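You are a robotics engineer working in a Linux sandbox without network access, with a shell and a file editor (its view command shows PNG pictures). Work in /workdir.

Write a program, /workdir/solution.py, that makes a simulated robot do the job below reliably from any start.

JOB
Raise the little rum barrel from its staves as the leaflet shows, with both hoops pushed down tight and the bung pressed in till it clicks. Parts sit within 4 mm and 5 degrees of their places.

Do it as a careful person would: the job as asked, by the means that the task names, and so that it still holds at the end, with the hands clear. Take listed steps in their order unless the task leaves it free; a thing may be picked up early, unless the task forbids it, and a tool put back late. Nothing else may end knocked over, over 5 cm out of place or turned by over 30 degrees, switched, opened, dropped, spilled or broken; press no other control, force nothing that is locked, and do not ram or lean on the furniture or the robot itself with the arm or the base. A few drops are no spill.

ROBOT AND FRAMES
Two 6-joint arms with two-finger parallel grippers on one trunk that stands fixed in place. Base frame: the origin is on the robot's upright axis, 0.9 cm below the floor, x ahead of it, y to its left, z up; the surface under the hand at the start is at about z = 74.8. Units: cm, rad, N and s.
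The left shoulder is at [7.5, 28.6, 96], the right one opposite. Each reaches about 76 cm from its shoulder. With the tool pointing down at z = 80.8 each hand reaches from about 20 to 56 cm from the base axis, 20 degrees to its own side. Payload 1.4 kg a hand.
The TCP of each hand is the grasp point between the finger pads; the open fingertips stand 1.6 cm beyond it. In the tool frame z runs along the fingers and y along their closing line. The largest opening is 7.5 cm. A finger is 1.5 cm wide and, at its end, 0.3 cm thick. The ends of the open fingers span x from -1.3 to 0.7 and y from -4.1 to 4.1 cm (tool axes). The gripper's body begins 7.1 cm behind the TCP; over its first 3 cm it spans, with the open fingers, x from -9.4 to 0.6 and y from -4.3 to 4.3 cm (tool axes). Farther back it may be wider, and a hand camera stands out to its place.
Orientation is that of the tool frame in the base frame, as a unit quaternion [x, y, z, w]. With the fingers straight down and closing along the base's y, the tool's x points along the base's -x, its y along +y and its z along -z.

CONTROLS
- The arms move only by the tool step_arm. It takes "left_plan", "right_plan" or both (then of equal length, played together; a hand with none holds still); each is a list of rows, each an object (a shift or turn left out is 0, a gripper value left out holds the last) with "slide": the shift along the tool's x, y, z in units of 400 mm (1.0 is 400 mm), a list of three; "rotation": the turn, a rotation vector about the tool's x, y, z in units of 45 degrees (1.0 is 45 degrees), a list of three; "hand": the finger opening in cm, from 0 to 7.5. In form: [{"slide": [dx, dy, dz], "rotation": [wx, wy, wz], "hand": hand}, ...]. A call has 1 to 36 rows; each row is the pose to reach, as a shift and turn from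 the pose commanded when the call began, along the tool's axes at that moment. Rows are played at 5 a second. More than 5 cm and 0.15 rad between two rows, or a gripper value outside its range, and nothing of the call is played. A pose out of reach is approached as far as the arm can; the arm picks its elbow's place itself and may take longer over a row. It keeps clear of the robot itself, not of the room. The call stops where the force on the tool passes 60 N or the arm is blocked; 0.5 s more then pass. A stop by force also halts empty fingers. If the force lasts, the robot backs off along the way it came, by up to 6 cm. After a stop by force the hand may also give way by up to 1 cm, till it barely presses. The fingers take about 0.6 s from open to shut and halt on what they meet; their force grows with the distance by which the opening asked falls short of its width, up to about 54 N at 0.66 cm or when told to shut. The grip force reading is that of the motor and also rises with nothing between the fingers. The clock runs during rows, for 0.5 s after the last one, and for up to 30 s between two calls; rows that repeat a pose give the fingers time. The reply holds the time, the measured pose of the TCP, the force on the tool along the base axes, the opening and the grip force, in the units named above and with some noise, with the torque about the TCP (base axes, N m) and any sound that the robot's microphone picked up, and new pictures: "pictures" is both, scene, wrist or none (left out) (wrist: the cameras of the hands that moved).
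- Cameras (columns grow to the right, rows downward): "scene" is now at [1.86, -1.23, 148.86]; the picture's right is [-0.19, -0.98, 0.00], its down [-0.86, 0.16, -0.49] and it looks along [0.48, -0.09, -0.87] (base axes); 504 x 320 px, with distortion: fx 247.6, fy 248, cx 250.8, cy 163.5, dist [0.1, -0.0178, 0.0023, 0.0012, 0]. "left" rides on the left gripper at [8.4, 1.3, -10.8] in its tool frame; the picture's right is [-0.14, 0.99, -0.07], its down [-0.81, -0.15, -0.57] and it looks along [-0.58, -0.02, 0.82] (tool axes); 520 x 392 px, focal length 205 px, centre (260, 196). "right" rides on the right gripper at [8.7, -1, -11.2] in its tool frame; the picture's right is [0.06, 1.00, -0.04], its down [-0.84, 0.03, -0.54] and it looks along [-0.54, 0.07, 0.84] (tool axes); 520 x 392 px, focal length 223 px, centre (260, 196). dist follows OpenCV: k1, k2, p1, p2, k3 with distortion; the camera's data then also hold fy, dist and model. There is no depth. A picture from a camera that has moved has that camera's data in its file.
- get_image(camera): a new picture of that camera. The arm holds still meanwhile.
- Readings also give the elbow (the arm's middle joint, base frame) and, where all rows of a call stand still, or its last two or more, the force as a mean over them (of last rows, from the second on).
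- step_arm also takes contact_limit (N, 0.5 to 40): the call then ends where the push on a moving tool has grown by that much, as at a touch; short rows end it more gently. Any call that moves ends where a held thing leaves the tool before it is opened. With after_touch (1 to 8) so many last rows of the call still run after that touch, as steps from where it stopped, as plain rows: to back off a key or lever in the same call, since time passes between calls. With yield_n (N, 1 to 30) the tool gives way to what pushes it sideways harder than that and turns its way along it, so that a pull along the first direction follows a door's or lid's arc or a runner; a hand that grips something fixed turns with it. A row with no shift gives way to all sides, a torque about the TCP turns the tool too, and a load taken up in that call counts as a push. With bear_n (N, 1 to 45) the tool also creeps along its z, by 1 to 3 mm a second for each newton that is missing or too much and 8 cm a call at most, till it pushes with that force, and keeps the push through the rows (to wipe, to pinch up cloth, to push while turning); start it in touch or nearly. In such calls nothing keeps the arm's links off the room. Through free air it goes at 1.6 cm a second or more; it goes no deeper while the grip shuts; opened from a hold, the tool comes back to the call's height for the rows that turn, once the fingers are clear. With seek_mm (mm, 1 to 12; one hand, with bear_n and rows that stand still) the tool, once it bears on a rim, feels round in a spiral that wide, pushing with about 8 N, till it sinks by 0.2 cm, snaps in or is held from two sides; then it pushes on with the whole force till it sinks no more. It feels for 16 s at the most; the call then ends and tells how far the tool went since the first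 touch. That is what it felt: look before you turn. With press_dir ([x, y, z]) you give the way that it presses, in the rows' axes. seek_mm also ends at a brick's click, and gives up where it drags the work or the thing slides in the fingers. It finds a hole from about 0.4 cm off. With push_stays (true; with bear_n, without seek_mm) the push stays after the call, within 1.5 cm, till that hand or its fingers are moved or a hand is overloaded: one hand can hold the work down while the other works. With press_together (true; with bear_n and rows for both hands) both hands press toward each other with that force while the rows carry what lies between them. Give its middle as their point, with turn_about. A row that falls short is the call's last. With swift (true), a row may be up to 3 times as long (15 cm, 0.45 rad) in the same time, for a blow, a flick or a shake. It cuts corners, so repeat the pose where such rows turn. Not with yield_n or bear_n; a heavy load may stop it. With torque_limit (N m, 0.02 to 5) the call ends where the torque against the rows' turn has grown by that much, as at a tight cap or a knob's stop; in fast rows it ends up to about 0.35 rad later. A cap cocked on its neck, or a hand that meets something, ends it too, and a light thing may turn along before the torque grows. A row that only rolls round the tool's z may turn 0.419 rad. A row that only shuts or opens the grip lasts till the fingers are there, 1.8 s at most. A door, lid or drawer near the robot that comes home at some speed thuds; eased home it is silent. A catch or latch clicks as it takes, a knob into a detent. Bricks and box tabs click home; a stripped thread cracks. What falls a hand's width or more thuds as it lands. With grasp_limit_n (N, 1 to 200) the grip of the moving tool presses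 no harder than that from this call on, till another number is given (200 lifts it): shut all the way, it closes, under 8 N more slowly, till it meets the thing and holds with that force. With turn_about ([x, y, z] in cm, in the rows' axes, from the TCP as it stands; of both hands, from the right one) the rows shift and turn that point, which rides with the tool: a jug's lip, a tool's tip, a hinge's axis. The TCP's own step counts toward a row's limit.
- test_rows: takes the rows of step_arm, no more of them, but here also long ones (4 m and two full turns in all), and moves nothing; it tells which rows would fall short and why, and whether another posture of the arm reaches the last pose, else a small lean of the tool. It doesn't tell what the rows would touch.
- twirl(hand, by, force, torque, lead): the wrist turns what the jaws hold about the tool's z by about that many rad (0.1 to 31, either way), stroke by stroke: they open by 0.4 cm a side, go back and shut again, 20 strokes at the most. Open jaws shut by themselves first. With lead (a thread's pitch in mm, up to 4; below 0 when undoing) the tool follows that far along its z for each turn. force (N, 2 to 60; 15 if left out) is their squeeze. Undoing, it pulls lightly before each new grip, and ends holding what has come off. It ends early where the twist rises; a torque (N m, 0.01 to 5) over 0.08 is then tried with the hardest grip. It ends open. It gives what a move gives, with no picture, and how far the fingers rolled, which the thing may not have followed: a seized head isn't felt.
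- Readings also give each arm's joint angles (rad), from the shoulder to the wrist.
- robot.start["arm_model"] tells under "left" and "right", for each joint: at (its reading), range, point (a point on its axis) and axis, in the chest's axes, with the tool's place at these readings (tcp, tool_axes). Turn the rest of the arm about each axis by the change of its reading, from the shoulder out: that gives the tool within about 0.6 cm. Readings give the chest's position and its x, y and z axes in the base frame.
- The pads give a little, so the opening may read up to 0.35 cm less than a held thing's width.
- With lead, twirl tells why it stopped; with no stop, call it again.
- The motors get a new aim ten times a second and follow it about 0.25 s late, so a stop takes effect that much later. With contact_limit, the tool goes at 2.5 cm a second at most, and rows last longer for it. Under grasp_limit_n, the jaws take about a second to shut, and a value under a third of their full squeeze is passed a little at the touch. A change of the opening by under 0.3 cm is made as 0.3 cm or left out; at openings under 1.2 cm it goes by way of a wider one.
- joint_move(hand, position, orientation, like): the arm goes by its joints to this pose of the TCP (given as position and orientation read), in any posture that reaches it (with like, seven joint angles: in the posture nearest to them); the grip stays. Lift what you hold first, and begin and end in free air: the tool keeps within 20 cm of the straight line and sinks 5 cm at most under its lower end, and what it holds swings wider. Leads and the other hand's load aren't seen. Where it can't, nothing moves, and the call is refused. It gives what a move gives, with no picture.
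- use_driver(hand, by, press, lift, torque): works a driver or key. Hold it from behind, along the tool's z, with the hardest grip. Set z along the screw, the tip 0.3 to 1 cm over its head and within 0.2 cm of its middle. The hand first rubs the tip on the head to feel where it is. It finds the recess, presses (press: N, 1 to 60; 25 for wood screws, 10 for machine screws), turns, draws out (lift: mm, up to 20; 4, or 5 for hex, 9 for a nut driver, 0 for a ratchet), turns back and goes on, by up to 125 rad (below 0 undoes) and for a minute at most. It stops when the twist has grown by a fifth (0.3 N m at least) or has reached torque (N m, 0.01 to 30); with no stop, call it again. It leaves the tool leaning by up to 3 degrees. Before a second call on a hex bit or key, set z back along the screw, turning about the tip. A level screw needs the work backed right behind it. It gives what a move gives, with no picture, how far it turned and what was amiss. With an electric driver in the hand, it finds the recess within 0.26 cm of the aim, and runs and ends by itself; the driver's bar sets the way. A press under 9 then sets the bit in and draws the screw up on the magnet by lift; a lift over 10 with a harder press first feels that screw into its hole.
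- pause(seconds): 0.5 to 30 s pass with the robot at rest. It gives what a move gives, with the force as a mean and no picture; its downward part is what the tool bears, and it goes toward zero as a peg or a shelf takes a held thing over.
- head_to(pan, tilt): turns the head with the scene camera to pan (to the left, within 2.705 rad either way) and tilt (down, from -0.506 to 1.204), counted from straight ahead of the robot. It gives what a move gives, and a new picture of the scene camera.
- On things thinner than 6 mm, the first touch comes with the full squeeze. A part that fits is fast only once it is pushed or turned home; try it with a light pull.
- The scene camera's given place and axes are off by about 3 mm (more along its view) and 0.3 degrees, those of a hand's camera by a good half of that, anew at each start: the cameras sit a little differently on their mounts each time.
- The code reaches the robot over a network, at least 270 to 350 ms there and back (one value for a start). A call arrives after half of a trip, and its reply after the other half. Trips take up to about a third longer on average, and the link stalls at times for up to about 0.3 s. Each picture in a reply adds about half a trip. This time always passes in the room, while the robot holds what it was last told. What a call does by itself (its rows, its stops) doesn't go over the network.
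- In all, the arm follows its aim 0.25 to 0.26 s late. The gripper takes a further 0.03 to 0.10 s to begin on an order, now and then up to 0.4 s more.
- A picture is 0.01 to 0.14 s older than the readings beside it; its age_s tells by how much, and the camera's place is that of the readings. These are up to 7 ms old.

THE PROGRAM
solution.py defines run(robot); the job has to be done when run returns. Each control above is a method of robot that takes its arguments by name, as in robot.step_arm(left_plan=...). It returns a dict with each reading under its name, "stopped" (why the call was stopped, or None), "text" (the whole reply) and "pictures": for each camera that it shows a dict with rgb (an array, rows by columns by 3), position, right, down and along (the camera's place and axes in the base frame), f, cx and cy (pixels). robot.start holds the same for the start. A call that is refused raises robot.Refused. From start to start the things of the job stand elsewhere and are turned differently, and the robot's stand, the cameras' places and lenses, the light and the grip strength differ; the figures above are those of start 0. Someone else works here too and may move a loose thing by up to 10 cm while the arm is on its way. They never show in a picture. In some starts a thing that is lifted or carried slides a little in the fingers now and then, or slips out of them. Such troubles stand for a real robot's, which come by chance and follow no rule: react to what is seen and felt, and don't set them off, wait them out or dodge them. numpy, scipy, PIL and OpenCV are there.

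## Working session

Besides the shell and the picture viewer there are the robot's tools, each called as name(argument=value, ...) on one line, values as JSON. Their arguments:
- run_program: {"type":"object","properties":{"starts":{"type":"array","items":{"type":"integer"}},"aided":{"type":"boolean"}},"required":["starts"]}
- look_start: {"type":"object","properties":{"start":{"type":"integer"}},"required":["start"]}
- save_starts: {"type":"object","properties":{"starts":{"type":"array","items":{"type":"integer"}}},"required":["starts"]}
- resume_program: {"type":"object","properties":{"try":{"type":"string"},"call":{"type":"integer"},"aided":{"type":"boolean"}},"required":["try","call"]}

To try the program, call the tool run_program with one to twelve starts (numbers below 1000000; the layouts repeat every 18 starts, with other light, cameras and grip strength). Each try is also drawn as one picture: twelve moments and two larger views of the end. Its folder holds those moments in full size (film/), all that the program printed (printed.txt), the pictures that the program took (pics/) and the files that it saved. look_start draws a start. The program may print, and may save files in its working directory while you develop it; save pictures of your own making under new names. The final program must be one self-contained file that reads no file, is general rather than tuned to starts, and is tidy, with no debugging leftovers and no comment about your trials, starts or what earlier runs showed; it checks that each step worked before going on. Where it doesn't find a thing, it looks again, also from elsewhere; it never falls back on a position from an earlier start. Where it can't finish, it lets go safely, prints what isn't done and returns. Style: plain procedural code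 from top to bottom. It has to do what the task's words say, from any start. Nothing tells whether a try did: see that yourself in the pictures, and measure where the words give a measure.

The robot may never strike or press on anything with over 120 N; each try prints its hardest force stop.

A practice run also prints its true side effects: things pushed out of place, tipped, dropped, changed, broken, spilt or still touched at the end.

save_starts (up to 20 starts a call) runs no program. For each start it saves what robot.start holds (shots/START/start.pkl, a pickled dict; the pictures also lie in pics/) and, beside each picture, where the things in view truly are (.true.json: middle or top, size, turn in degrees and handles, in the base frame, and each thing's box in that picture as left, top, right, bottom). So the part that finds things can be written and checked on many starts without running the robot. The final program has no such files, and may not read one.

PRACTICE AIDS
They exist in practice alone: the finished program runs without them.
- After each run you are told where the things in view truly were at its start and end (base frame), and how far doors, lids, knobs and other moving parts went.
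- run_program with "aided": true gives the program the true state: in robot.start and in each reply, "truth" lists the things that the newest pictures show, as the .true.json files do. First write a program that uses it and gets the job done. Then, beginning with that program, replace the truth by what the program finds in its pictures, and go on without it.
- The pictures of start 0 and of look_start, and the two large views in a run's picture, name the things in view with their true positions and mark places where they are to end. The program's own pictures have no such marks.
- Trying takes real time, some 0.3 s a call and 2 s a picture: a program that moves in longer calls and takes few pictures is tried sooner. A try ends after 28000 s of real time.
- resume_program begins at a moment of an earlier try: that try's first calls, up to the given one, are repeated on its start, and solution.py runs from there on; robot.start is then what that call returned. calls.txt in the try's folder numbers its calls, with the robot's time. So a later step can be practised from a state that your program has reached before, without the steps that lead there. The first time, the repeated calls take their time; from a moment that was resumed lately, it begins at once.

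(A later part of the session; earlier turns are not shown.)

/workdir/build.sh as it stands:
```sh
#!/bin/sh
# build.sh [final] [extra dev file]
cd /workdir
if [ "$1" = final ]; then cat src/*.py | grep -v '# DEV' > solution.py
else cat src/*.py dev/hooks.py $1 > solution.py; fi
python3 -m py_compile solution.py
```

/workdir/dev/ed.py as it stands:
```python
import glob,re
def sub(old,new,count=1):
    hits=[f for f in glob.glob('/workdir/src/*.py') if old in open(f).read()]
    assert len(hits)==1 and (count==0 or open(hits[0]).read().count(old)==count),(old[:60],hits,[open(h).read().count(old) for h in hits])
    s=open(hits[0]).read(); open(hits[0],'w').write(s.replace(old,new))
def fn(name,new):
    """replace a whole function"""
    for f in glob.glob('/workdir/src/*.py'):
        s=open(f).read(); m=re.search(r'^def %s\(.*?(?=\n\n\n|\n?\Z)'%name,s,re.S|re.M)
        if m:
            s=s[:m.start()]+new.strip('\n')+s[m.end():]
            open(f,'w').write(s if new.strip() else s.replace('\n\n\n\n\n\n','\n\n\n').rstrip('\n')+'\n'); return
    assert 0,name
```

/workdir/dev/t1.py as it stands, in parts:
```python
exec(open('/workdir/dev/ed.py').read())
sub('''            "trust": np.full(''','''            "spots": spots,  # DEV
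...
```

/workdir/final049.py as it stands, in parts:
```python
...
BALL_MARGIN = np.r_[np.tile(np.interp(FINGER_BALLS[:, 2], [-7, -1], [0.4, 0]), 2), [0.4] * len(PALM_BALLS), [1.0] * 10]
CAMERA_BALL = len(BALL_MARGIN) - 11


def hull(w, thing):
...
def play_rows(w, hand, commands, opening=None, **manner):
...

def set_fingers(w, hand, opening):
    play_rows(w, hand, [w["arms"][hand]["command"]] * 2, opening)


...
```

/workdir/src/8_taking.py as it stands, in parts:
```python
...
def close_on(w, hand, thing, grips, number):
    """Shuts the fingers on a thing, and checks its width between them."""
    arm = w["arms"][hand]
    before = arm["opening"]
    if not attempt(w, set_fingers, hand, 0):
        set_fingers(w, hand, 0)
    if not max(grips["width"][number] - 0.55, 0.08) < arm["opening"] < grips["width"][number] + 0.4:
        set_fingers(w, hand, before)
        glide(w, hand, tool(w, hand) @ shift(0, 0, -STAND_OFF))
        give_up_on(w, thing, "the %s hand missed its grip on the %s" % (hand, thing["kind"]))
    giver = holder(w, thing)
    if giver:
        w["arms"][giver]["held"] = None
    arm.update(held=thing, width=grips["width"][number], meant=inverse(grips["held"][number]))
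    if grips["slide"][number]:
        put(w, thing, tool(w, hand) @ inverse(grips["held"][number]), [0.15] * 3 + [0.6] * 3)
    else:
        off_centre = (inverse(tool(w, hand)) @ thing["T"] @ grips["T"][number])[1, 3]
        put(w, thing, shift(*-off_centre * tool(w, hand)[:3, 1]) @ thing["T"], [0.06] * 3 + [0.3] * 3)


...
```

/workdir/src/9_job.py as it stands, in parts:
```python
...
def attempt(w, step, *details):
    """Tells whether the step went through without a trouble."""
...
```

```bash
cd /workdir && sed -n 300,600p src/9_job.py
```

```text
    say("  off seat", thing["kind"], T[2, 3], T[:2, 3], np.degrees(T[:2, 2]), thing["support"])  # DEV
    return T[2, 3], norm(T[:2, 3]), norm(T[:2, 2])


def on_the_way_down(w, kind, height, T):
    """Level, tilted and cocked poses, turned as this one, of a part between its place and this height above it."""
    foot = the(w, "foot")["T"]
    stage, bearing = grid(np.arange(6), np.arange(0, 6.2, 1.05))
    rise = height * np.array([0, 0.25, 0.5, 0.75, 1, 0.25])[stage]
    tilt = np.where(stage < 5, np.minimum(rise, height - rise) / 6, 0.28)
    poses = foot @ seat_of(w, kind, rise, bearing) @ spin(EY, tilt) @ spin(EZ, yaw_of(inverse(foot) @ T) - bearing)
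    return poses[(tilt > 0) | (bearing == 0)]


def find_on_barrel(w, thing):
    """Finds a part that may have sunk or tilted on its way down to its place."""
    relocate(w, thing, [thing["T"], *on_the_way_down(w, thing["kind"], off_seat(w, thing)[0], thing["T"])], *HANDS)
    confirm(w, thing, 0.45 if thing["kind"] in HOOPS else 0.35)


def plan_press(w, thing, pressed, berth):
    """The hand and its pose, in the foot's frame, for pressing a part where it stands high, away from the sides just pressed.
    Near the staves' tops the fingers keep further out by the berth. On the bung they stand as square as they can."""
    foot, (radius, height) = the(w, "foot")["T"], w["size"] * np.array(PRESSED_AT[thing["kind"]])
    bearing, lean, slant, yaw = grid(np.arange(0, 6.2, 0.26), [-0.1, 0, 0.1, 0.2], np.arange(-0.45, 0.5, 0.15),
                                     np.arange(-0.9, 1, 0.3))
    out = spin(EZ, bearing)[:, :3, 0]
    now = inverse(foot) @ thing["T"]
    spots = now[:3, 3] + height * now[:3, 2] + radius * (out - np.outer(out @ now[:3, 2], now[:3, 2]))
    spots += out * np.interp(w["size"] * BARREL_TOP - spots[:, 2:], [0.8, 2.3], [berth, 0])
    turns = spin(EZ, bearing) @ spin(EY, np.pi + lean) @ spin(EX, slant) @ spin(EZ, yaw)
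    tools = shift(*spots.T) @ turns @ shift(0, 0, -FINGERTIP)
    used = sum(weight * out @ side for weight, side in zip((0.6, 0.4), pressed[::-1]))
    own = 3 * abs(lean - 0.03) + 4 * slant ** 2 + 0.7 * yaw ** 2 + (used - 5 * spots[:, 2]) / (np.ptp(spots[:, 2]) + 0.4)
    if thing["kind"] == "bung":
        own = abs(tools[:, 2, :2]) @ [30, 10] + w["dice"].uniform(0, len(pressed), len(tools))
        tools = tools @ shift(*np.clip(tools[:, 2, :2] * [3, 1], -0.5, 0.5).T)
    options = []
    for hand in HANDS:
        costs, q = reach_costs(w, hand, 0.06, *(foot @ shift(0, 0, up) @ tools for up in (0, -1.5, 3)))
        costs = with_air(scene_for(w, hand, 0, [thing], alone=True), q, costs + own, -0.6)
        options.append((costs.min(), hand, tools[costs.argmin()], out[costs.argmin()]))
    cost, *plan = min(options, key=lambda option: option[0])
    if np.isinf(cost):
        raise RuntimeError("no hand can press on the %s" % thing["kind"])
    return plan


def press(w, thing, force, pressed, berth=0.0, enough=-0.7):
    """Presses a part down with the shut fingertips, and notes the side. Gives how far short of its place the tips stayed.
    It ends early when that is down to enough."""
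    foot = the(w, "foot")
    hand, place, side = plan_press(w, thing, pressed, berth)
    say("press", thing["kind"], hand, foot["T"][:3, :3] @ side, (foot["T"] @ place)[:3, 2], berth)  # DEV
    pressed.append(side)
    take_posts(w, hand, shift(*3.5 * EZ + 1.2 * side) @ place, place, place[:3, 3] * [0.5, 0.5, 1] - 2 * EZ, side, 0)
    steer(w, hand, foot, shift(*1.8 * EZ + 0.5 * side) @ place, HANDS, 0.25, 2)
    steer(w, hand, foot, shift(0, 0, 0.7) @ place, HANDS, 0.15, 3, 1)
    glide(w, hand, foot["T"] @ shift(0, 0, -0.3) @ place, step=0.3)
    for push in (2, 4, 6, 9, *range(force % 6 + 12, force + 1, 6)):
        push_down(w, hand, foot["T"] @ place, push)
        tip = apply(inverse(foot["T"] @ seat_of(w, thing["kind"])) @ tool(w, hand), FINGERTIP * EZ)
        short = tip[2] - w["size"] * PRESSED_AT[thing["kind"]][1] + FLEX * push
        say("  tip", push, norm(tip[:2]), short)  # DEV
        if short < enough or w["clicked"] and thing["kind"] == "bung":
            break
    ease_off(w, hand)
    glide(w, hand, shift(0, 0, 4) @ tool(w, hand))
    find_on_barrel(w, thing)
    return short


def high_side(w, thing):
    """How far the highest side of a hoop or of the head is above its place."""
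    rise, _, tilt = off_seat(w, thing)
    return rise + tilt * PRESSED_AT[thing["kind"]][0]


def riding(w, hoop):
    """Whether a side of the hoop rests on the staves' tops."""
    return high_side(w, hoop) > w["size"] * (BARREL_TOP - SEAT_HEIGHTS[hoop["kind"]]) - 0.15


def fit_hoop(w, kind):
    """Lays a hoop over the staves and drives it down, side after side."""
    foot, thing, pressed, berth = the(w, "foot"), the(w, kind), [], 0.35 * (kind == "wide hoop")
    if holder(w, thing) or off_seat(w, thing)[1] > 1.5 or riding(w, thing) and at_hand(w, thing):
        places = shift(0, 0, w["size"] * BARREL_TOP - 0.5) @ spin(EZ, np.arange(0, 6.2, 0.26))
        hand, _, place = bring(w, [thing], places, BARREL_TOP * EZ)
        for height, within in ((1.6, 0.3), (0.8, 0.12), (0.3, 0.3), (0, 0.4)):
            steer(w, hand, foot, shift(0, 0, height) @ place, HANDS, within, 3)
        for push in (4, 8, 12) if kind == "small hoop" else ():
            if high_side(w, thing) > 1.0:      # any deeper, the inner finger would be wedged against the staves
                work_in(w, hand, -push * EZ, *place @ SPIRAL[:None if riding(w, thing) else 1])
        let_go(w, hand)
        find_on_barrel(w, thing)
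        snap(w, "laid on")  # DEV
    while len(pressed) < 3 or high_side(w, thing) > 0.3:
        if len(pressed) >= (3 if riding(w, thing) else 10):
            raise RuntimeError("the %s would not go down" % kind)
        before = high_side(w, thing)
        barely_on = kind == "small hoop" and before > 0.9      # a full press would cock it onto the staves' tops
        short = press(w, thing, 25 if len(pressed) < 4 else 38, pressed, berth, before - 0.45 if barely_on else -0.7)
        if high_side(w, thing) > max(before - 0.4, 1.5):
            berth += 0.15 if short > 2.8 else -0.1
        snap(w, "pressed")  # DEV
    thing["seat"] = kind


def work_in(w, hand, push, *places):
    """Moves what the hand holds over these places while it pushes so, all in the foot's frame, and looks."""
    foot = the(w, "foot")["T"]
    bear(w, hand, foot[:3, :3] @ push, *foot @ places @ inverse(w["arms"][hand]["grip"]))
    check_hold(w, hand)
    look(w, *HANDS)
    w["arms"][hand]["held"]["kind"] in STAVES or off_seat(w, w["arms"][hand]["held"])  # DEV


def fit_head(w):
    """Dips one edge of the head between the staves, slides it home against them, and levels it onto their ledge."""
    foot, thing, pressed = the(w, "foot"), the(w, "head"), []
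    if holder(w, thing) or abs(off_seat(w, thing)[0]) > 0.9 or high_side(w, thing) > 1.2:
        hand, _, seat = bring(w, [thing], seat_of(w, "head", 0, np.arange(8) * EIGHTH), BARREL_TOP * EZ)
        steer(w, hand, foot, seat @ shift(-0.6, 0, 2.7) @ spin(EY, HEAD_DIP), HANDS, 0.15, 3)
        steer(w, hand, foot, seat @ shift(-0.6, 0, 1.9) @ spin(EY, HEAD_DIP), HANDS, 0.25, 2)
        work_in(w, hand, -3 * EZ, seat @ shift(-0.6) @ spin(EY, HEAD_DIP))
        wiggle = shift(0, 0.3 * np.array([0, 1, -1, 1, -1, 0])) @ spin(EZ, 0.04 * np.array([0, 1, 1, -1, -1, 0]))
        for side_push, tilt in [*zip(*grid([1.0, 1.7, 2.4], [HEAD_DIP, 0.12])), (0.35, 0.05), (0, 0)]:
            if side_push <= 1 or off_seat(w, thing)[0] > 0.8:      # harder only while its other edge rests on the staves' tops
                work_in(w, hand, side_push * seat[:3, 0] - 4 * EZ, *seat @ shift(2 * tilt) @ wiggle @ spin(EY, tilt))
        for push in (6, 9, 12):
            if off_seat(w, thing)[0] > 0.3:
                work_in(w, hand, -push * EZ, *seat @ SPIRAL)
        work_in(w, hand, -EZ, seat)
        let_go(w, hand)
        find_on_barrel(w, thing)
    for _ in range(3):
        rise, aside, tilt = off_seat(w, thing)
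        if rise + 4 * tilt < 0.35 and aside < 0.5:
            thing["seat"] = "head"
            return
        press(w, thing, 15, pressed)
    raise RuntimeError("the head would not go in")


def insert_bung(w):
    """Feels the bung into the head's hole, and pushes it in till it stands there."""
    foot, thing = the(w, "foot"), the(w, "bung")
    hand, _, seat = bring(w, [thing], seat_of(w, "bung", 1.0, np.arange(0, 6.2, 0.26)), BARREL_TOP * EZ)
    for height, within in ((1.4, 0.2), (0.6, 0.08), (0.2, 0.2)):
        seat[:2, 3] = apply(inverse(foot["T"]) @ the(w, "head")["T"], 2.2 * EZ)[:2]
        steer(w, hand, foot, shift(0, 0, height) @ seat, HANDS, within, 3)
    w["clicked"] = False
    for push in (3, 4, 6, 8):
        work_in(w, hand, -push * EZ, *seat @ SPIRAL[:1 if push == 3 else None])
        if off_seat(w, thing)[0] < 1.2 * w["size"] and norm((inverse(foot["T"] @ seat) @ thing["T"])[:2, 3]) < 0.25:
            break
    else:
        raise RuntimeError("the bung did not find its hole")
    snap(w, "bung in")  # DEV
    for push in (9, 13):
        work_in(w, hand, -push * EZ, seat)
    let_go(w, hand)
    find_on_barrel(w, thing)
    snap(w, "bung stands")  # DEV


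def drive_bung(w):
    """Grips the standing bung high on its cap, with the wrist right above it, sets it straight and pushes till it clicks."""
    foot, thing, options = the(w, "foot"), the(w, "bung"), []
    grips = grip_family(np.tile(2.6 * w["size"] * EZ, (24, 1)), spin(EZ, np.arange(24) * np.pi / 24) @ END_FOR_END,
                        np.arange(-0.3, 0.35, 0.06), [0.65], 2.52 * w["size"])
    now = inverse(foot["T"]) @ thing["T"]
    straight = shift(*apply(now, EZ) - EZ) @ spin(EZ, yaw_of(now))
    for hand in HANDS:
        costs, q = reach_costs(w, hand, 0.03, *(foot["T"] @ T @ grips["T"] for T in (straight, now, shift(0, 0, 3) @ now)))
        leads = np.array([strain(w, hand, posture, -BUNG_FORCE * EZ) for posture in q])
        centres, radii = arm_balls(hand, q + leads, 3)
        costs += 20 * norm(leads[:, 3:]) + 10 * (-joint_room(q + leads)).clip(0)
        costs += 0.3 * (radii - body_gaps(centres)).max(1, initial=0)
        options.append((costs.min(), hand, costs.argmin()))
    cost, hand, number = min(options)
    say("drive", options, (foot["T"] @ straight @ grips["T"][number])[:3, 2])  # DEV
    if np.isinf(cost):
        return
    grip = grips["T"][number]
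    take_posts(w, hand, shift(0, 0, 3) @ now @ grip, now @ grip, BARREL_TOP * EZ, 0 * EX, 3.8)
    steer(w, hand, thing, shift(0, 0, 1.5) @ grip, HANDS, 0.25, 2)
    steer(w, hand, thing, grip, HANDS, 0.12, 3)
    close_on(w, hand, thing, grips, number)
    place = foot["T"] @ straight @ inverse(w["arms"][hand]["grip"])
    for push in range(BUNG_FORCE % 5, BUNG_FORCE + 1, 5):
        if w["clicked"] or not attempt(w, push_down, hand, place, push):
            break
        dev_bung(w, hand)  # DEV
    if not holder(w, thing):
        raise RuntimeError("the bung got out of the grip")
    let_go(w, hand, 1.0)
    find_on_barrel(w, thing)


def bung_home(w):
    return w["clicked"] and off_seat(w, the(w, "bung"))[0] < 0.45


def fit_bung(w):
    """Sets the bung in and pushes it home: in a grip and, where that slides on it, with the fingertips on its top."""
    thing, pressed = the(w, "bung"), []
    if holder(w, thing) or max(off_seat(w, thing) / np.array([1.5, 0.5, 0.25])) > 1:
        insert_bung(w)
    for push, *details in ([drive_bung], [drive_bung], [press, thing, BUNG_FORCE, pressed], [press, thing, BUNG_FORCE, pressed]):
        if not bung_home(w):
            push(w, *details)
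    if not bung_home(w):
        raise RuntimeError("the bung did not click home")
    thing["seat"] = "bung"


def withdraw(w, hand):
    """Backs the hand off the straight way that gives it the most air, and parks it."""
    if w["arms"][hand]["push"].any():
        ease_off(w, hand)
    scene, start = scene_for(w, hand), tool(w, hand)
    if clearance(scene, joints(w, hand))[0] < 1:
        ways = unit(np.array([EZ, -start[:3, 2], EZ - start[:3, 2], EZ - EX]))
        q = joints_for(hand, shift(*np.transpose(np.arange(1, 6)[:, None, None] * ways)) @ start)
        q = q.clip(JOINT_LOW + scene["misread"], JOINT_HIGH + scene["misread"])
        follow(w, hand, q[clearance(scene, q).reshape(len(ways), -1).clip(max=1).sum(1).argmax()])
    park(w, hand)


def lay_aside(w, keep=(), anyhow=False):
    """Empties the hands of all but these things; anyhow, as they hang in the fingers."""
    for arm in w["arms"].values():
        if arm["held"] and not any(arm["held"] is thing for thing in keep):
            turn = (spin(EY, np.pi - 0.5) @ arm["grip"])[:3, :3] if anyhow else None
            set_down(w, arm["held"], free_places(w, arm["held"], site_of(w), turn))


def recover(w, kind, troubles):
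    """Before a step that needs such a part: clears the hands away, and looks for what is missing or may have moved."""
    for hand in sorted(HANDS, key=lambda hand: bool(w["arms"][hand]["held"])):
        withdraw(w, hand)
    if troubles % 3 == 0 < troubles:
        lay_aside(w, (), troubles > 3)
    unsought = any(thing["T"] is None and thing["sought"] < 2 for thing in w["things"])
    if unsought or troubles % 2 == 0 < troubles or the(w, "foot")["T"] is None or not loose(w, kind):
        look_around(w)
    if not loose(w, kind) and steps_left(w)[0][1] == kind:
        raise RuntimeError("no %s was found" % kind)


def steps_left(w):
    """The steps still to do, in the leaflet's order: what each is called, the part that it needs, and how it is done."""
    steps = {"foot": ("foot", "foot", ready_foot)}
    steps |= {slot: ("stave %d" % (slot + 1), STAVES[slot == 0], raise_stave, slot) for slot in range(8)}
    for kind, *how in (("wide hoop", fit_hoop, "wide hoop"), ("head", fit_head),
                       ("small hoop", fit_hoop, "small hoop"), ("bung", fit_bung)):
        steps[kind] = (kind, kind, *how)
    return [step for seat, step in steps.items() if not any(thing["seat"] == seat for thing in w["things"])]


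def attempt(w, step, *details):
    """Tells whether the step went through without a trouble."""
    try:
        step(w, *details)
    except Exception as trouble:
        say(traceback.format_exc()) if not isinstance(trouble, RuntimeError) else 0  # DEV
        say("TROUBLE", trouble, traceback.format_exc().count("File"), [l.split()[-1] for l in traceback.format_exc().split("\n") if "File" in l])  # DEV
        print("Trouble:", trouble)
        return False
    return True


def build(w):
    """Does the steps in their order. A step that runs into trouble is begun anew from what is then seen."""
    troubles = 0
    for _ in range(80):
        if not steps_left(w) or troubles > MOST_TROUBLES:
            return
        name, kind, *how = steps_left(w)[0]
        snap(w, "step " + name)  # DEV
        done = attempt(w, recover, kind, troubles) and steps_left(w)[0][0] == name and attempt(w, *how)
        troubles = 0 if done else troubles + 1


def run(robot):
    w = new_world(robot)
    if any(attempt(w, get_bearings) for _ in range(3)):
        build(w)
        any(attempt(w, lay_aside, (), number > 0) for number in range(4))
        for hand in HANDS * 2:
            attempt(w, withdraw, hand)
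    if steps_left(w):
        print("Not done:", ", ".join(step[0] for step in steps_left(w)))
```

```bash
cd /workdir && cat solution.py | head -40; ls; ls runs 2>/dev/null | tail -5
```

```text
def run(robot):
    hand = min(("left", "right"), key=lambda h: robot.pause(seconds=0.5)[h + "_position"][2])
    def tell(r):
        print(r[hand + "_opening"], r[hand + "_grasp_force"], r[hand + "_wrist_force"], r["clock"], [l for l in r["text"].split("\n") if "heard" in l])
        t = robot.get_image(camera=hand)["truth"]
        print("   ", [(x["name"][:8], x["centre"], x["tilt"]) for x in t if "foot" in x["name"] or "stave" in x["name"] and "block" not in x["name"] and abs(x["centre"][0] - r[hand + "_position"][0]) + abs(x["centre"][1] - r[hand + "_position"][1]) < 12])
    tell(robot.pause(seconds=0.5))
    for limit in (7, 200):
        tell(robot.step_arm(**{hand + "_plan": [{"hand": 0}, {}]}, grasp_limit_n=limit))
__pycache__
build.sh
dev
final049.py
pics
runs
shots
solution.py
src
src_bak037
src_bak039
src_bak040
src_bak043
src_bak044
src_bak047
src_bak048
src_bak049
start0
tab.py
052_start123
052_start85
053_start126
054_start128
055_start128
run 040: slide_foot, trim, berth, etc
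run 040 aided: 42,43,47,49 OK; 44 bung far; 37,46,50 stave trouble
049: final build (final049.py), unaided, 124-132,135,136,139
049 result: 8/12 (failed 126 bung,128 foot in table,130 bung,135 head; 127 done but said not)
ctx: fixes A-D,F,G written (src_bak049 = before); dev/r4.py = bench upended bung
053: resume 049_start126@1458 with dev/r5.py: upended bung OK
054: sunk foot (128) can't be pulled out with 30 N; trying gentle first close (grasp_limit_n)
```

```bash
cd /workdir && cat > /tmp/e1.py <<'EOF'
exec(open('/workdir/dev/ed.py').read())
sub('''def set_fingers(w, hand, opening):
    play_rows(w, hand, [w["arms"][hand]["command"]] * 2, opening)
''','''def set_fingers(w, hand, opening, squeeze=FULL_SQUEEZE):
    play_rows(w, hand, [w["arms"][hand]["command"]] * 2, opening, grasp_limit_n=squeeze)
''')
sub('''CAMERA_BALL = len(BALL_MARGIN) - 11
''','''CAMERA_BALL = len(BALL_MARGIN) - 11
LIGHT_SQUEEZE, FULL_SQUEEZE = 7, 200
''')
sub('''    """Shuts the fingers on a thing, and checks its width between them."""
    arm = w["arms"][hand]
    before = arm["opening"]
    if not attempt(w, set_fingers, hand, 0):
        set_fingers(w, hand, 0)
    if not max(grips["width"][number] - 0.55, 0.08) < arm["opening"] < grips["width"][number] + 0.4:
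''','''    """Shuts the fingers on a thing, and checks its width between them.
    A stave's slanting edges are first felt for lightly, since a hard squeeze beside them would flip it."""
    arm, width = w["arms"][hand], grips["width"][number]
    before, least = arm["opening"], max(width - 0.55, 0.08)
    for squeeze in (LIGHT_SQUEEZE, FULL_SQUEEZE) if width > 4 else (FULL_SQUEEZE,):
        if arm["opening"] > least and not attempt(w, set_fingers, hand, 0, squeeze):
            set_fingers(w, hand, 0, squeeze)
    if not least < arm["opening"] < width + 0.4:
''')
sub('''arm.update(held=thing, width=grips["width"][number], meant''','''arm.update(held=thing, width=width, meant''')
EOF
python /tmp/e1.py && python dev/unused.py; python dev/wrap.py; ./build.sh final && wc solution.py && grep -n "def close_on" -A 24 solution.py
```

```text
unused global run
undefined set()
once ['left', 'right', 'clock', 'text', 'heard', 'truth', '   ', 'tilt', 'foot', 'stave', 'block', 'hand']
  2647  18645 141899 solution.py
1656:def close_on(w, hand, thing, grips, number):
1657-    """Shuts the fingers on a thing, and checks its width between them.
1658-    A stave's slanting edges are first felt for lightly, since a hard squeeze beside them would flip it."""
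1659-    arm, width = w["arms"][hand], grips["width"][number]
1660-    before, least = arm["opening"], max(width - 0.55, 0.08)
1661-    for squeeze in (LIGHT_SQUEEZE, FULL_SQUEEZE) if width > 4 else (FULL_SQUEEZE,):
1662-        if arm["opening"] > least and not attempt(w, set_fingers, hand, 0, squeeze):
1663-            set_fingers(w, hand, 0, squeeze)
1664-    if not least < arm["opening"] < width + 0.4:
1665-        set_fingers(w, hand, before)
1666-        glide(w, hand, tool(w, hand) @ shift(0, 0, -STAND_OFF))
1667-        give_up_on(w, thing, "the %s hand missed its grip on the %s" % (hand, thing["kind"]))
1668-    giver = holder(w, thing)
1669-    if giver:
1670-        w["arms"][giver]["held"] = None
1671-    arm.update(held=thing, width=width, meant=inverse(grips["held"][number]))
1672-    if grips["slide"][number]:
1673-        put(w, thing, tool(w, hand) @ inverse(grips["held"][number]), [0.15] * 3 + [0.6] * 3)
1674-    else:
1675-        off_centre = (inverse(tool(w, hand)) @ thing["T"] @ grips["T"][number])[1, 3]
1676-        put(w, thing, shift(*-off_centre * tool(w, hand)[:3, 1]) @ thing["T"], [0.06] * 3 + [0.3] * 3)
1677-
1678-
1679-def approach(w, hand, thing, grip, opening):
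1680-    """Brings the tool to a pose on a thing at rest. Where its own camera shows little of the thing, the other hand watches."""
```

```bash
cd /workdir && python dev/unused.py; cat dev/r1.py; cat dev/hooks.py
```

```text
undefined set()
once ['ij', 'down', 'along', 'position', 'cx', 'cy', 'rotation', 'meant', 'nearest']
RESUME = None
MOST_TROUBLES = 7
def run(robot):
    w = dev_world(robot, RESUME)
    try:
        if not RESUME: get_bearings(w)
        build(w)
        say('LEFT', [s[0] for s in steps_left(w)])
        if not steps_left(w):
            for hand in HANDS: attempt(w, withdraw, hand)
        snap(w, 'end')
    except Exception:
        say(traceback.format_exc())


# ---- development hooks
import pickle, time, sys, traceback, glob
DEV = dict(n=0, t0=time.time(), log=None, truth=[], clock=0)
np.set_printoptions(precision=2, suppress=True, linewidth=200)
def say(*a):
    if DEV['log'] is None: DEV['log'] = open('log.txt', 'w', buffering=1) if DEV.get('live') else sys.stdout
    print(DEV['n'], *[('%.2f' % x if isinstance(x, (float, np.floating)) else np.array(x) if isinstance(x, list) and x and isinstance(x[0], (float, np.floating)) else x) for x in a], file=DEV['log'])
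class Counting:
    def __init__(self, robot): self._r = robot
    def __getattr__(self, k):
        v = getattr(self._r, k)
        if k in ('start', 'Refused'): return v
        def call(**kw):
            r = v(**kw)
            DEV['n'] += 1
            DEV['clock'] = r.get('clock', DEV['clock'])
            if r.get('pictures') and r.get('truth'): DEV['truth'] = r['truth']
            return r
        return call
def dev_reply(w, hand, reply):
    arm = w['arms'][hand]
    extra = [l for l in reply['text'].split('\n') if l.strip() and not l.startswith(('left_', 'right_', 'left joints', 'right joints', 'chest', 'head', 'clock'))]
    extra = [l for l in extra if 'played' not in l or reply['stopped']]
    err = 1000 * (arm['read'] - arm['aim']) if 'aim' in arm else np.zeros(6)
    if DEV.get('live'):
        with open('moves.pkl', 'ab') as f: pickle.dump(dict(n=DEV['n'], hand=hand, cmd=DEV.get('cmd'), aim=arm.get('aim'), read=arm['read'], F=reply[hand + '_wrist_force'], M=reply[hand + '_ft_torque'], held=arm['held'] and arm['held']['kind'], grip=arm.get('grip'), stopped=reply['stopped']), f)
    say('     .', hand[0], tool(w, hand)[:3, 3], 'op', arm['opening'], 'F', np.round(reply[hand + '_wrist_force']).astype(int), 'e', np.round(err).astype(int), *extra)
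def dev_overlay(w, view, sc=2):
    things = [t for t in known(w) if t['kind'] != 'leaflet' and in_sight(view, t, 60)]
    im = cv2.resize(view['rgb'][..., ::-1], None, fx=sc, fy=sc, interpolation=cv2.INTER_CUBIC); F = faces_in_view(w, view, things)
    for t in things:
        m = edge_matches(w, view, F, t, 2)
        if m:
            ok = (m['quality'] * (abs(m['offset']) < 1)).max(1) > .15
            for p, o in zip(m['spots'], ok): cv2.circle(im, tuple(np.round(((p + .5) * sc - .5) * 4).astype(int)), 4, (0, 255, 0) if o else (255, 0, 255), -1, cv2.LINE_8, 2)
    return im
def dev_look(w, views):
    if DEV.get('live'):
        os.makedirs('looks', exist_ok=True)
        pickle.dump(dict(size=w['size'], table=w['table'], inside=w['inside'].astype(np.float16), things=w['things'], arms=w['arms'], truth=DEV['truth'], doubt=w['doubt'].astype(np.float32),
                         views=[{k: v[k] for k in ('hand', 'f', 'centre', 'T', 'read', 'way', 'terms', 'call')} for v in views]), open('looks/%d.pkl' % DEV['n'], 'wb'))
    eye = views[0]['T'][:3, 3]
    near = sorted([t for t in known(w) if t.get('shown', 0) > 20], key=lambda t: norm(t['T'][:3, 3] - eye) - 99 * bool(holder(w, t)) - 10 * (t['kind'] == 'foot'))[:5]
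    say('    look', ''.join(v['hand'][0] for v in views), ' '.join('%s%s %d/%d' % ('*' * bool(holder(w, t)), t['kind'][:4], 100 * t['support'], t['shown']) for t in near))
def snap(w, tag):
    say('SNAP', tag, 'real %d s, clock %d, cpu %d, size %.3f' % (time.time() - DEV['t0'], DEV['clock'], time.process_time(), w['size']))
    if DEV.get('live'): pickle.dump({k: v for k, v in w.items() if k not in ('robot', 'grips')}, open('snap%d.pkl' % DEV['n'], 'wb'))
def dev_world(robot, resume=None):
    DEV['live'] = True
    robot = Counting(robot)
    if resume:
        w = pickle.load(open(glob.glob('/workdir/runs/%s*/snap%d.pkl' % resume)[0], 'rb')); w['robot'] = robot; DEV['n'] = resume[1]
    else: w = new_world(robot)
    w['dbg'] = []; w['grips'] = {}
    w.setdefault('gathered', 0); w.setdefault('clicked', False)
    for a in w['arms'].values(): a.setdefault('trim', np.zeros(3))
    for t in w['things']: t.setdefault('missed', []); t.setdefault('ends', 0); t.setdefault('tap', np.array([5.0 * (t['kind'] == 'tap stave'), 0]))
    if not resume: pickle.dump((robot.start, robot.start.get('truth')), open('start.pkl', 'wb'))
    return w
TOP = GROOVE_HEIGHT + 2 * STAVE_END
def rel(w, kind):
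    T = inverse(the(w, 'foot')['T']) @ the(w, kind)['T']
    say('REL', kind, T[:3, 3], 'z/size %.2f' % (T[2, 3] / w['size']), 'tilt', np.degrees(T[:2, 2]), 'sup %.2f' % the(w, kind)['support'])
def leans(w):
    F = the(w, 'foot')['T']
    say('LEANS', np.array([np.degrees(difference(inverse(F @ stave_seat(w, t['seat'])) @ t['T'], pose())[:2]) for t in sorted([t for t in w['things'] if t['kind'] in STAVES and t['seat'] is not None], key=lambda t: t['seat'])]).T.round(1).tolist())
def dev_bung(w, hand):
    if not DEV.get('bench'): return
    w['robot'].get_image(camera=OTHER[hand])
    T = {t['name']: t for t in DEV['truth']}
    if 'barrel bung' in T and 'barrel head' in T:
        b, h = T['barrel bung'], T['barrel head']
        say('TRUE', np.array(b['centre']) - h['centre'], b['tilt'], h['centre'], h['tilt'])
```

```bash
cd /workdir && cp solution.py final056.py && cat dev/r1.py > dev/r7.py && cat >> dev/r7.py <<'EOF'
_sl = steps_left
def steps_left(w): return [s for s in _sl(w) if s[0] in ('foot', 'stave 1', 'stave 2')]
MOST_TROUBLES = 3
EOF
./build.sh dev/r7.py
```

```text
(no output)
```

run_program(starts=[128,82,124], aided=true)

```text
start 128: the program ran to its end; ended at 1031 s after 485 calls; force stops 0; side effects: none; picture: runs/056_start128/film.png
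truly, at the start (base frame, cm): barrel foot middle [52.7, 2.7, 76.2], turned -92.0 degrees; tap stave middle [43.0, 1.4, 76.8], turned -174.0 degrees; oak stave middle [66.5, 14.0, 74.8], turned 43.0 degrees; oak stave middle [30.0, 18.9, 74.8], turned -31.0 degrees; oak stave middle [36.7, 31.4, 74.8], turned -93.0 degrees; oak stave middle [35.0, -36.1, 74.8], turned 16.0 degrees; oak stave middle [46.7, -39.7, 74.8], turned 165.0 degrees; oak stave middle [69.2, 3.8, 74.8], turned 45.0 degrees; oak stave middle [40.7, -14.7, 74.8], turned -179.0 degrees; wide hoop middle [69.7, -31.4, 74.5], turned -42.0 degrees; small hoop middle [56.7, 38.5, 74.3], turned 178.0 degrees; barrel head middle [37.3, -0.1, 74.8], turned -56.0 degrees; barrel bung middle [31.4, -12.3, 75.0], turned -174.0 degrees; bung block middle [42.6, -29.4, 76.6], turned -110.0 degrees; stave block middle [56.9, -13.0, 75.2], turned -55.0 degrees; stave block middle [48.5, 20.8, 77.4], turned -80.0 degrees
truly, at the end (base frame, cm): barrel foot middle [37.2, 3.9, 76.2], turned -56.0 degrees; tap stave middle [31.0, -0.3, 83.9], turned -56.0 degrees; oak stave middle [66.5, 14.0, 74.8], turned 43.0 degrees; oak stave middle [32.4, 20.8, 74.8], turned -31.0 degrees; oak stave middle [36.7, 31.4, 74.8], turned -93.0 degrees; oak stave middle [35.0, -36.1, 74.8], turned 16.0 degrees; oak stave middle [46.4, -39.9, 74.8], turned 168.0 degrees; oak stave middle [69.2, 3.8, 74.8], turned 45.0 degrees; oak stave middle [36.2, -1.7, 84.0], turned -11.0 degrees; wide hoop middle [69.7, -31.4, 74.5], turned -42.0 degrees; small hoop middle [56.7, 38.5, 74.3], turned 178.0 degrees; barrel head middle [41.6, 45.3, 74.8], turned 52.0 degrees; barrel bung middle [31.4, -12.3, 75.0], turned -174.0 degrees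; bung block middle [42.6, -29.4, 76.6], turned -110.0 degrees; stave block middle [48.5, 20.8, 77.4], turned -80.0 degrees
Trouble: the left hand missed its grip on the tap stave
Trouble: the foot's rivets were not to be seen

start 82: the program ran to its end; ended at 592 s after 315 calls; force stops 0; side effects: none; picture: runs/056_start82/film.png
truly, at the start (base frame, cm): barrel foot middle [49.9, -12.1, 76.8], turned -97.0 degrees; tap stave middle [29.5, 3.6, 77.1], turned 11.0 degrees; oak stave middle [63.7, -3.8, 75.4], turned -151.0 degrees; oak stave middle [65.6, 4.8, 75.4], turned -162.0 degrees; oak stave middle [42.0, 17.9, 75.4], turned -146.0 degrees; oak stave middle [26.3, -32.2, 75.4], turned 80.0 degrees; oak stave middle [61.4, -38.1, 75.6], turned 137.0 degrees; oak stave middle [61.1, -31.4, 75.4], turned -46.0 degrees; oak stave middle [33.2, -50.3, 75.4], turned -65.0 degrees; wide hoop middle [49.7, -43.3, 75.1], turned 90.0 degrees; small hoop middle [54.2, 20.8, 75.0], turned 177.0 degrees; barrel head middle [30.1, -13.8, 75.4], turned -13.0 degrees; barrel bung middle [29.8, -38.9, 75.7], turned 146.0 degrees; bung block middle [35.2, -42.2, 75.3], turned -94.0 degrees; stave block middle [46.8, -28.0, 75.8], turned 98.0 degrees; stave block middle [47.2, 3.6, 75.8], turned -90.0 degrees
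truly, at the end (base frame, cm): barrel foot middle [43.4, -9.9, 76.8], turned -62.0 degrees; tap stave middle [36.9, -13.2, 84.4], turned -63.0 degrees; oak stave middle [55.3, 36.7, 75.4], turned -67.0 degrees; oak stave middle [66.6, 5.0, 75.4], turned -170.0 degrees; oak stave middle [41.6, -15.1, 84.4], turned -18.0 degrees; oak stave middle [26.3, -32.2, 75.4], turned 80.0 degrees; oak stave middle [61.4, -38.1, 75.6], turned 137.0 degrees; oak stave middle [61.1, -31.4, 75.4], turned -46.0 degrees; oak stave middle [33.2, -50.3, 75.4], turned -65.0 degrees; wide hoop middle [49.7, -43.3, 75.1], turned 90.0 degrees; small hoop middle [54.2, 20.8, 75.0], turned 177.0 degrees; barrel head middle [30.1, -13.8, 75.4], turned -13.0 degrees; barrel bung middle [29.8, -38.9, 75.7], turned 146.0 degrees; bung block middle [35.2, -42.2, 75.3], turned -94.0 degrees; stave block middle [46.8, -28.0, 75.8], turned 98.0 degrees

start 124: the program ran to its end; ended at 596 s after 313 calls; force stops 0; side effects: none; picture: runs/056_start124/film.png
truly, at the start (base frame, cm): barrel foot middle [41.5, 0.1, 76.3], turned -100.0 degrees; tap stave middle [26.1, 12.4, 76.5], turned -149.0 degrees; oak stave middle [22.3, 28.3, 74.9], turned -104.0 degrees; oak stave middle [42.3, 17.7, 82.4], turned -66.0 degrees; oak stave middle [55.3, 11.5, 74.9], turned 159.0 degrees; oak stave middle [58.6, -22.6, 74.9], turned 10.0 degrees; oak stave middle [60.3, -6.0, 75.0], turned -16.0 degrees; oak stave middle [45.5, -16.5, 82.4], turned -89.0 degrees; oak stave middle [58.0, -13.4, 76.9], turned -110.0 degrees; wide hoop middle [53.1, -40.0, 74.7], turned -55.0 degrees; small hoop middle [40.3, 36.4, 74.5], turned 64.0 degrees; barrel head middle [23.8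, -6.4, 75.0], turned -33.0 degrees; barrel bung middle [26.8, -24.7, 75.2], turned 11.0 degrees; stave block middle [40.4, 16.9, 75.3], turned -66.0 degrees; bung block middle [28.5, -35.8, 74.9], turned -121.0 degrees; stave block middle [43.5, -16.5, 75.3], turned -88.0 degrees
truly, at the end (base frame, cm): barrel foot middle [41.5, 0.1, 76.3], turned -100.0 degrees; tap stave middle [34.3, 1.4, 83.9], turned -100.0 degrees; oak stave middle [22.3, 28.3, 74.9], turned -104.0 degrees; oak stave middle [36.9, -3.0, 83.9], turned -55.0 degrees; oak stave middle [55.3, 11.5, 74.9], turned 159.0 degrees; oak stave middle [58.6, -22.7, 74.9], turned 10.0 degrees; oak stave middle [39.2, -27.7, 74.9], turned -99.0 degrees; oak stave middle [45.5, -16.5, 82.4], turned -89.0 degrees; oak stave middle [53.7, 40.7, 74.9], turned -133.0 degrees; wide hoop middle [53.1, -40.0, 74.7], turned -55.0 degrees; small hoop middle [40.3, 36.4, 74.5], turned 64.0 degrees; barrel head middle [23.8, -6.4, 75.0], turned -33.0 degrees; barrel bung middle [26.8, -24.7, 75.2], turned 11.0 degrees; bung block middle [28.5, -35.8, 74.9], turned -121.0 degrees; stave block middle [40.4, 16.9, 75.3], turned -66.0 degrees; stave block middle [43.5, -16.5, 75.3], turned -88.0 degrees
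```

```bash
cd /workdir && grep -h "^[0-9]* take" -A 30 runs/056_start124/log.txt | grep -E "take|op [0-9]" | cut -c1-120 | head -40; ./build.sh final; cmp solution.py final056.py
```

```text
38 take oak stave [ 57.96 -13.02  76.35] right costs [8.5 8.2] grip [-3.61 -0.16  8.3 ] [ 0.4   0.1  -0.91] 7.40
39      . r [ 51.56 -10.88  89.38] op 7.50 F [0 0 1] e [ -92  -78  -25 -124    8  124]
40      . r [47.17 -9.54 84.67] op 7.50 F [-2 -4  1] e [ 1  1  5  6 -3  1]
43      . r [49.55 -9.89 83.01] op 7.50 F [-1  1  2] e [ 2  2 -7 -2 -3 -2]
45      . r [ 49.08 -10.35  82.52] op 7.50 F [ 1  2 -1] e [ 2  6  6 -2 -3  1]
47      . r [ 50.71 -10.79  81.82] op 7.50 F [-3 -2  2] e [ 3  5 -3  6  4  6]
49      . r [ 52.77 -11.77  81.73] op 7.50 F [-2  0  1] e [ 0 -2  4  2 -3  1]
50      . r [ 52.92 -11.63  81.76] op 1.44 F [-2 -1  1] e [ 0  2 -6  8 -4  4]
51      . r [ 52.8  -11.7   87.36] op 1.44 F [ 0 -2 -2] e [ 0  5  4  0 -4 -2]
53      . r [ 42.58 -28.32  93.6 ] op 1.44 F [3 0 0] e [ 353  450 -302 -313  869 -255]
54      . r [ 28.27 -23.03  98.19] op 1.44 F [-2  1 -3] e [ 2 -8  2  5  9  5]
56      . l [42.62 -2.78 99.35] op 7.11 F [-3  1  0] e [-210 -250   74   61  273  427]
57      . l [ 34.92 -13.04  93.13] op 7.11 F [-3  1  0] e [  0  -4  13 -24   4  11]
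61      . l [ 34.22 -15.09  92.16] op 7.11 F [-5  5  0] e [  1  -4  10 -15   7   6]
90 take oak stave [59.94 -5.51 74.36] left costs [8.2 8.4] grip [-3.03 -2.3  -6.62] [0.52 0.85 0.1 ] 6.00
91      . l [56.06  2.87 80.84] op 6.12 F [ 2 -2  1] e [-2 -1  0  7  0  2]
94      . l [58.22  1.85 78.98] op 6.12 F [-4  3  2] e [ 1 -1  2 -5 -2 -1]
96      . l [59.65  1.3  77.82] op 6.12 F [-4  3  2] e [ 2 -4  5 -7  1  0]
98      . l [59.64  1.36 77.8 ] op 6.12 F [-2  1  1] e [ 1 -4  4 -1  1  1]
100      . l [61.55  0.58 77.51] op 6.12 F [-5  3  1] e [3 0 3 6 3 1]
101      . l [61.38  0.65 77.15] op 1.23 F [-3  2  1] e [ 1  2  3 18 -5 -2]
102      . l [60.99  0.87 82.13] op 1.23 F [-5  3 -2] e [ 1 11  3 15  0  1]
104      . r [ 55.18 -14.74  85.48] op 3.36 F [-4  0  2] e [ 1  0 15  0  5  0]
108      . r [ 32.96 -42.96 106.84] op 3.36 F [ 1  1 -1] e [  4   0 -16   0   4   3]
110      . l [ 48.06 -13.38  96.8 ] op 1.23 F [ 8 -5 -1] e [ -141  -102  -160  -344   267 -1399]
111      . l [ 27.06 -13.42  88.55] op 1.23 F [-2  2  0] e [-3 -3  9  9  5 -8]
113      . r [ 30.81 -22.27  87.99] op 7.26 F [ 1 -1  2] e [-4  2  4 -1  5 -6]
163 take tap stave [26.5  13.09 76.05] left costs [ 8.7 11. ] grip [-0.63 -0.82 -5.33] [-0.02  1.   -0.1 ] 3.16
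164      . l [26.19 18.75 81.1 ] op 3.21 F [-4  2  0] e [ 3  2  5 -1 -1 -2]
167      . l [25.   18.42 78.33] op 3.21 F [0 0 2] e [-2  1  5  0 -2 -3]
169      . l [24.3  18.17 76.57] op 3.21 F [0 1 1] e [-3 -3  5  3 -2 -1]
171      . l [24.35 18.1  76.53] op 3.21 F [-3  2  2] e [ 0 -2  4 -1  1  1]
173      . l [24.37 18.08 76.53] op 1.26 F [-1  1  2] e [ 0 -2  3 -1  0  1]
174      . l [24.44 18.07 82.2 ] op 1.26 F [-1  0 -4] e [ 1 11  1 -9  3 -1]
176      . r [24.34  0.5  86.9 ] op 6.18 F [2 1 1] e [ 0  5  4 -9 -1 -1]
180      . r [ 32.7  -42.89 106.36] op 6.18 F [ 0  1 -3] e [-1 -3  4 -3 -1 -1]
182      . l [ 35.05 -14.38  86.76] op 1.26 F [-3  2 -1] e [ 0  7  6 18 19 -2]
184      . r [ 29.04 -23.01  99.93] op 3.87 F [ 2 -1  3] e [-1 -4  0  2  3  0]
188      . r [ 29.75 -21.71  98.47] op 3.87 F [ 0 -1  3] e [ 2  2  2 -4  5  9]
264 take oak stave [41.21 17.74 82.35] left costs [11.8 10.7 12.8  inf  inf 13.2  5.2 11.8  8.7  7.3 10.1  inf  inf  8.1
```

```bash
cd /workdir && for s in 124 82 128; do grep -h -B1 -A2 -E "op 4\.[5-9]" runs/056_start$s/log.txt | grep "op " | cut -c1-80 | head -8; echo; done; grep -c grasp_limit runs/056_start128/calls.txt; grep -n "step_arm" runs/056_start128/calls.txt | head -3 | cut -c1-200
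```

```text
70      . l [ 33.19 -17.77  91.09] op 4.89 F [-2  2  0] e [-1  0  3  2 -2 -5]
71      . l [ 33.19 -17.77  91.08] op 4.80 F [-2  2  0] e [-2  0  2  2 -2 -6]
72      . r [ 28.29 -22.94  98.32] op 3.36 F [ 0  1 -2] e [ 1 -8  2  4 -6 -2]
73      . r [ 26.   -25.85 101.52] op 3.36 F [-2  4 -1] e [-2 10  2  6  0 -8]
76      . r [ 32.75 -42.97 106.14] op 3.36 F [-3  2 -5] e [-2  8  1  1  0  1]
78      . l [53.14 16.08 84.42] op 4.80 F [0 0 0] e [ 463 -239  282 -290 -292 -2
79      . l [51.26 42.53 79.06] op 4.80 F [-4 -2  0] e [  1  -7  19 -13   4  -1]
82      . l [51.35 42.59 77.  ] op 4.80 F [0 0 1] e [ 1 -3  6  0 -1 -1]

87      . l [38.62 13.13 83.98] op 4.94 F [0 0 0] e [ 3  8  3 -3 -1  0]
88      . l [38.62 13.12 83.99] op 4.84 F [1 0 1] e [ 4  6  5 -6  0  1]
89      . r [33.28 11.21 87.6 ] op 3.31 F [ 0 -2  1] e [ 0 -2  3 16  3 -2]
90      . r [33.91  6.24 88.52] op 3.31 F [ 1  2 -3] e [-1  2  9 -7 -1  1]
94      . r [ 32.68 -42.83 106.41] op 3.31 F [-1  1 -3] e [ 1 -3  2  1 -1  0]
96      . l [54.68 36.3  79.08] op 4.84 F [0 0 1] e [-1  0  2  4 -5  4]
99      . l [54.56 36.41 76.82] op 4.84 F [0 0 0] e [ 1 -2  6  4 -1  0]
101      . l [54.71 36.46 76.05] op 4.84 F [-4 -1  2] e [  1 -10  -2  19   5  -1

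331      . r [ 50.39 -27.59  75.52] op 5.03 F [-1  0  1] e [  0   0  17 -15   2 
332      . r [ 50.39 -27.6   75.52] op 4.96 F [-1  0  3] e [  0   0  16 -14   2 
333      . r [ 50.04 -27.61  81.14] op 4.96 F [-4  0 -2] e [ 3  5  9  1 -1  1]
341      . l [ 32.78  42.86 106.44] op 0.00 F [3 1 2] e [ 1  0 -3  1  2  3]
343      . r [ 45.17 -20.06  86.01] op 4.96 F [1 1 1] e [ 0 -3 10 -4  2  2]
345      . l [46.13 -7.72 92.3 ] op 3.89 F [-2  2  2] e [-2 -6  8  2  2  2]
417      . r [ 39.54 -19.53  75.84] op 4.73 F [0 0 1] e [-3  0  6 -2 -4 -7]
418      . r [ 39.55 -19.53  75.84] op 4.66 F [0 0 2] e [-3  0  5 -2 -4 -7]

0
39:39 77.0 s step_arm
40:40 78.1 s step_arm
43:43 81.6 s step_arm
```

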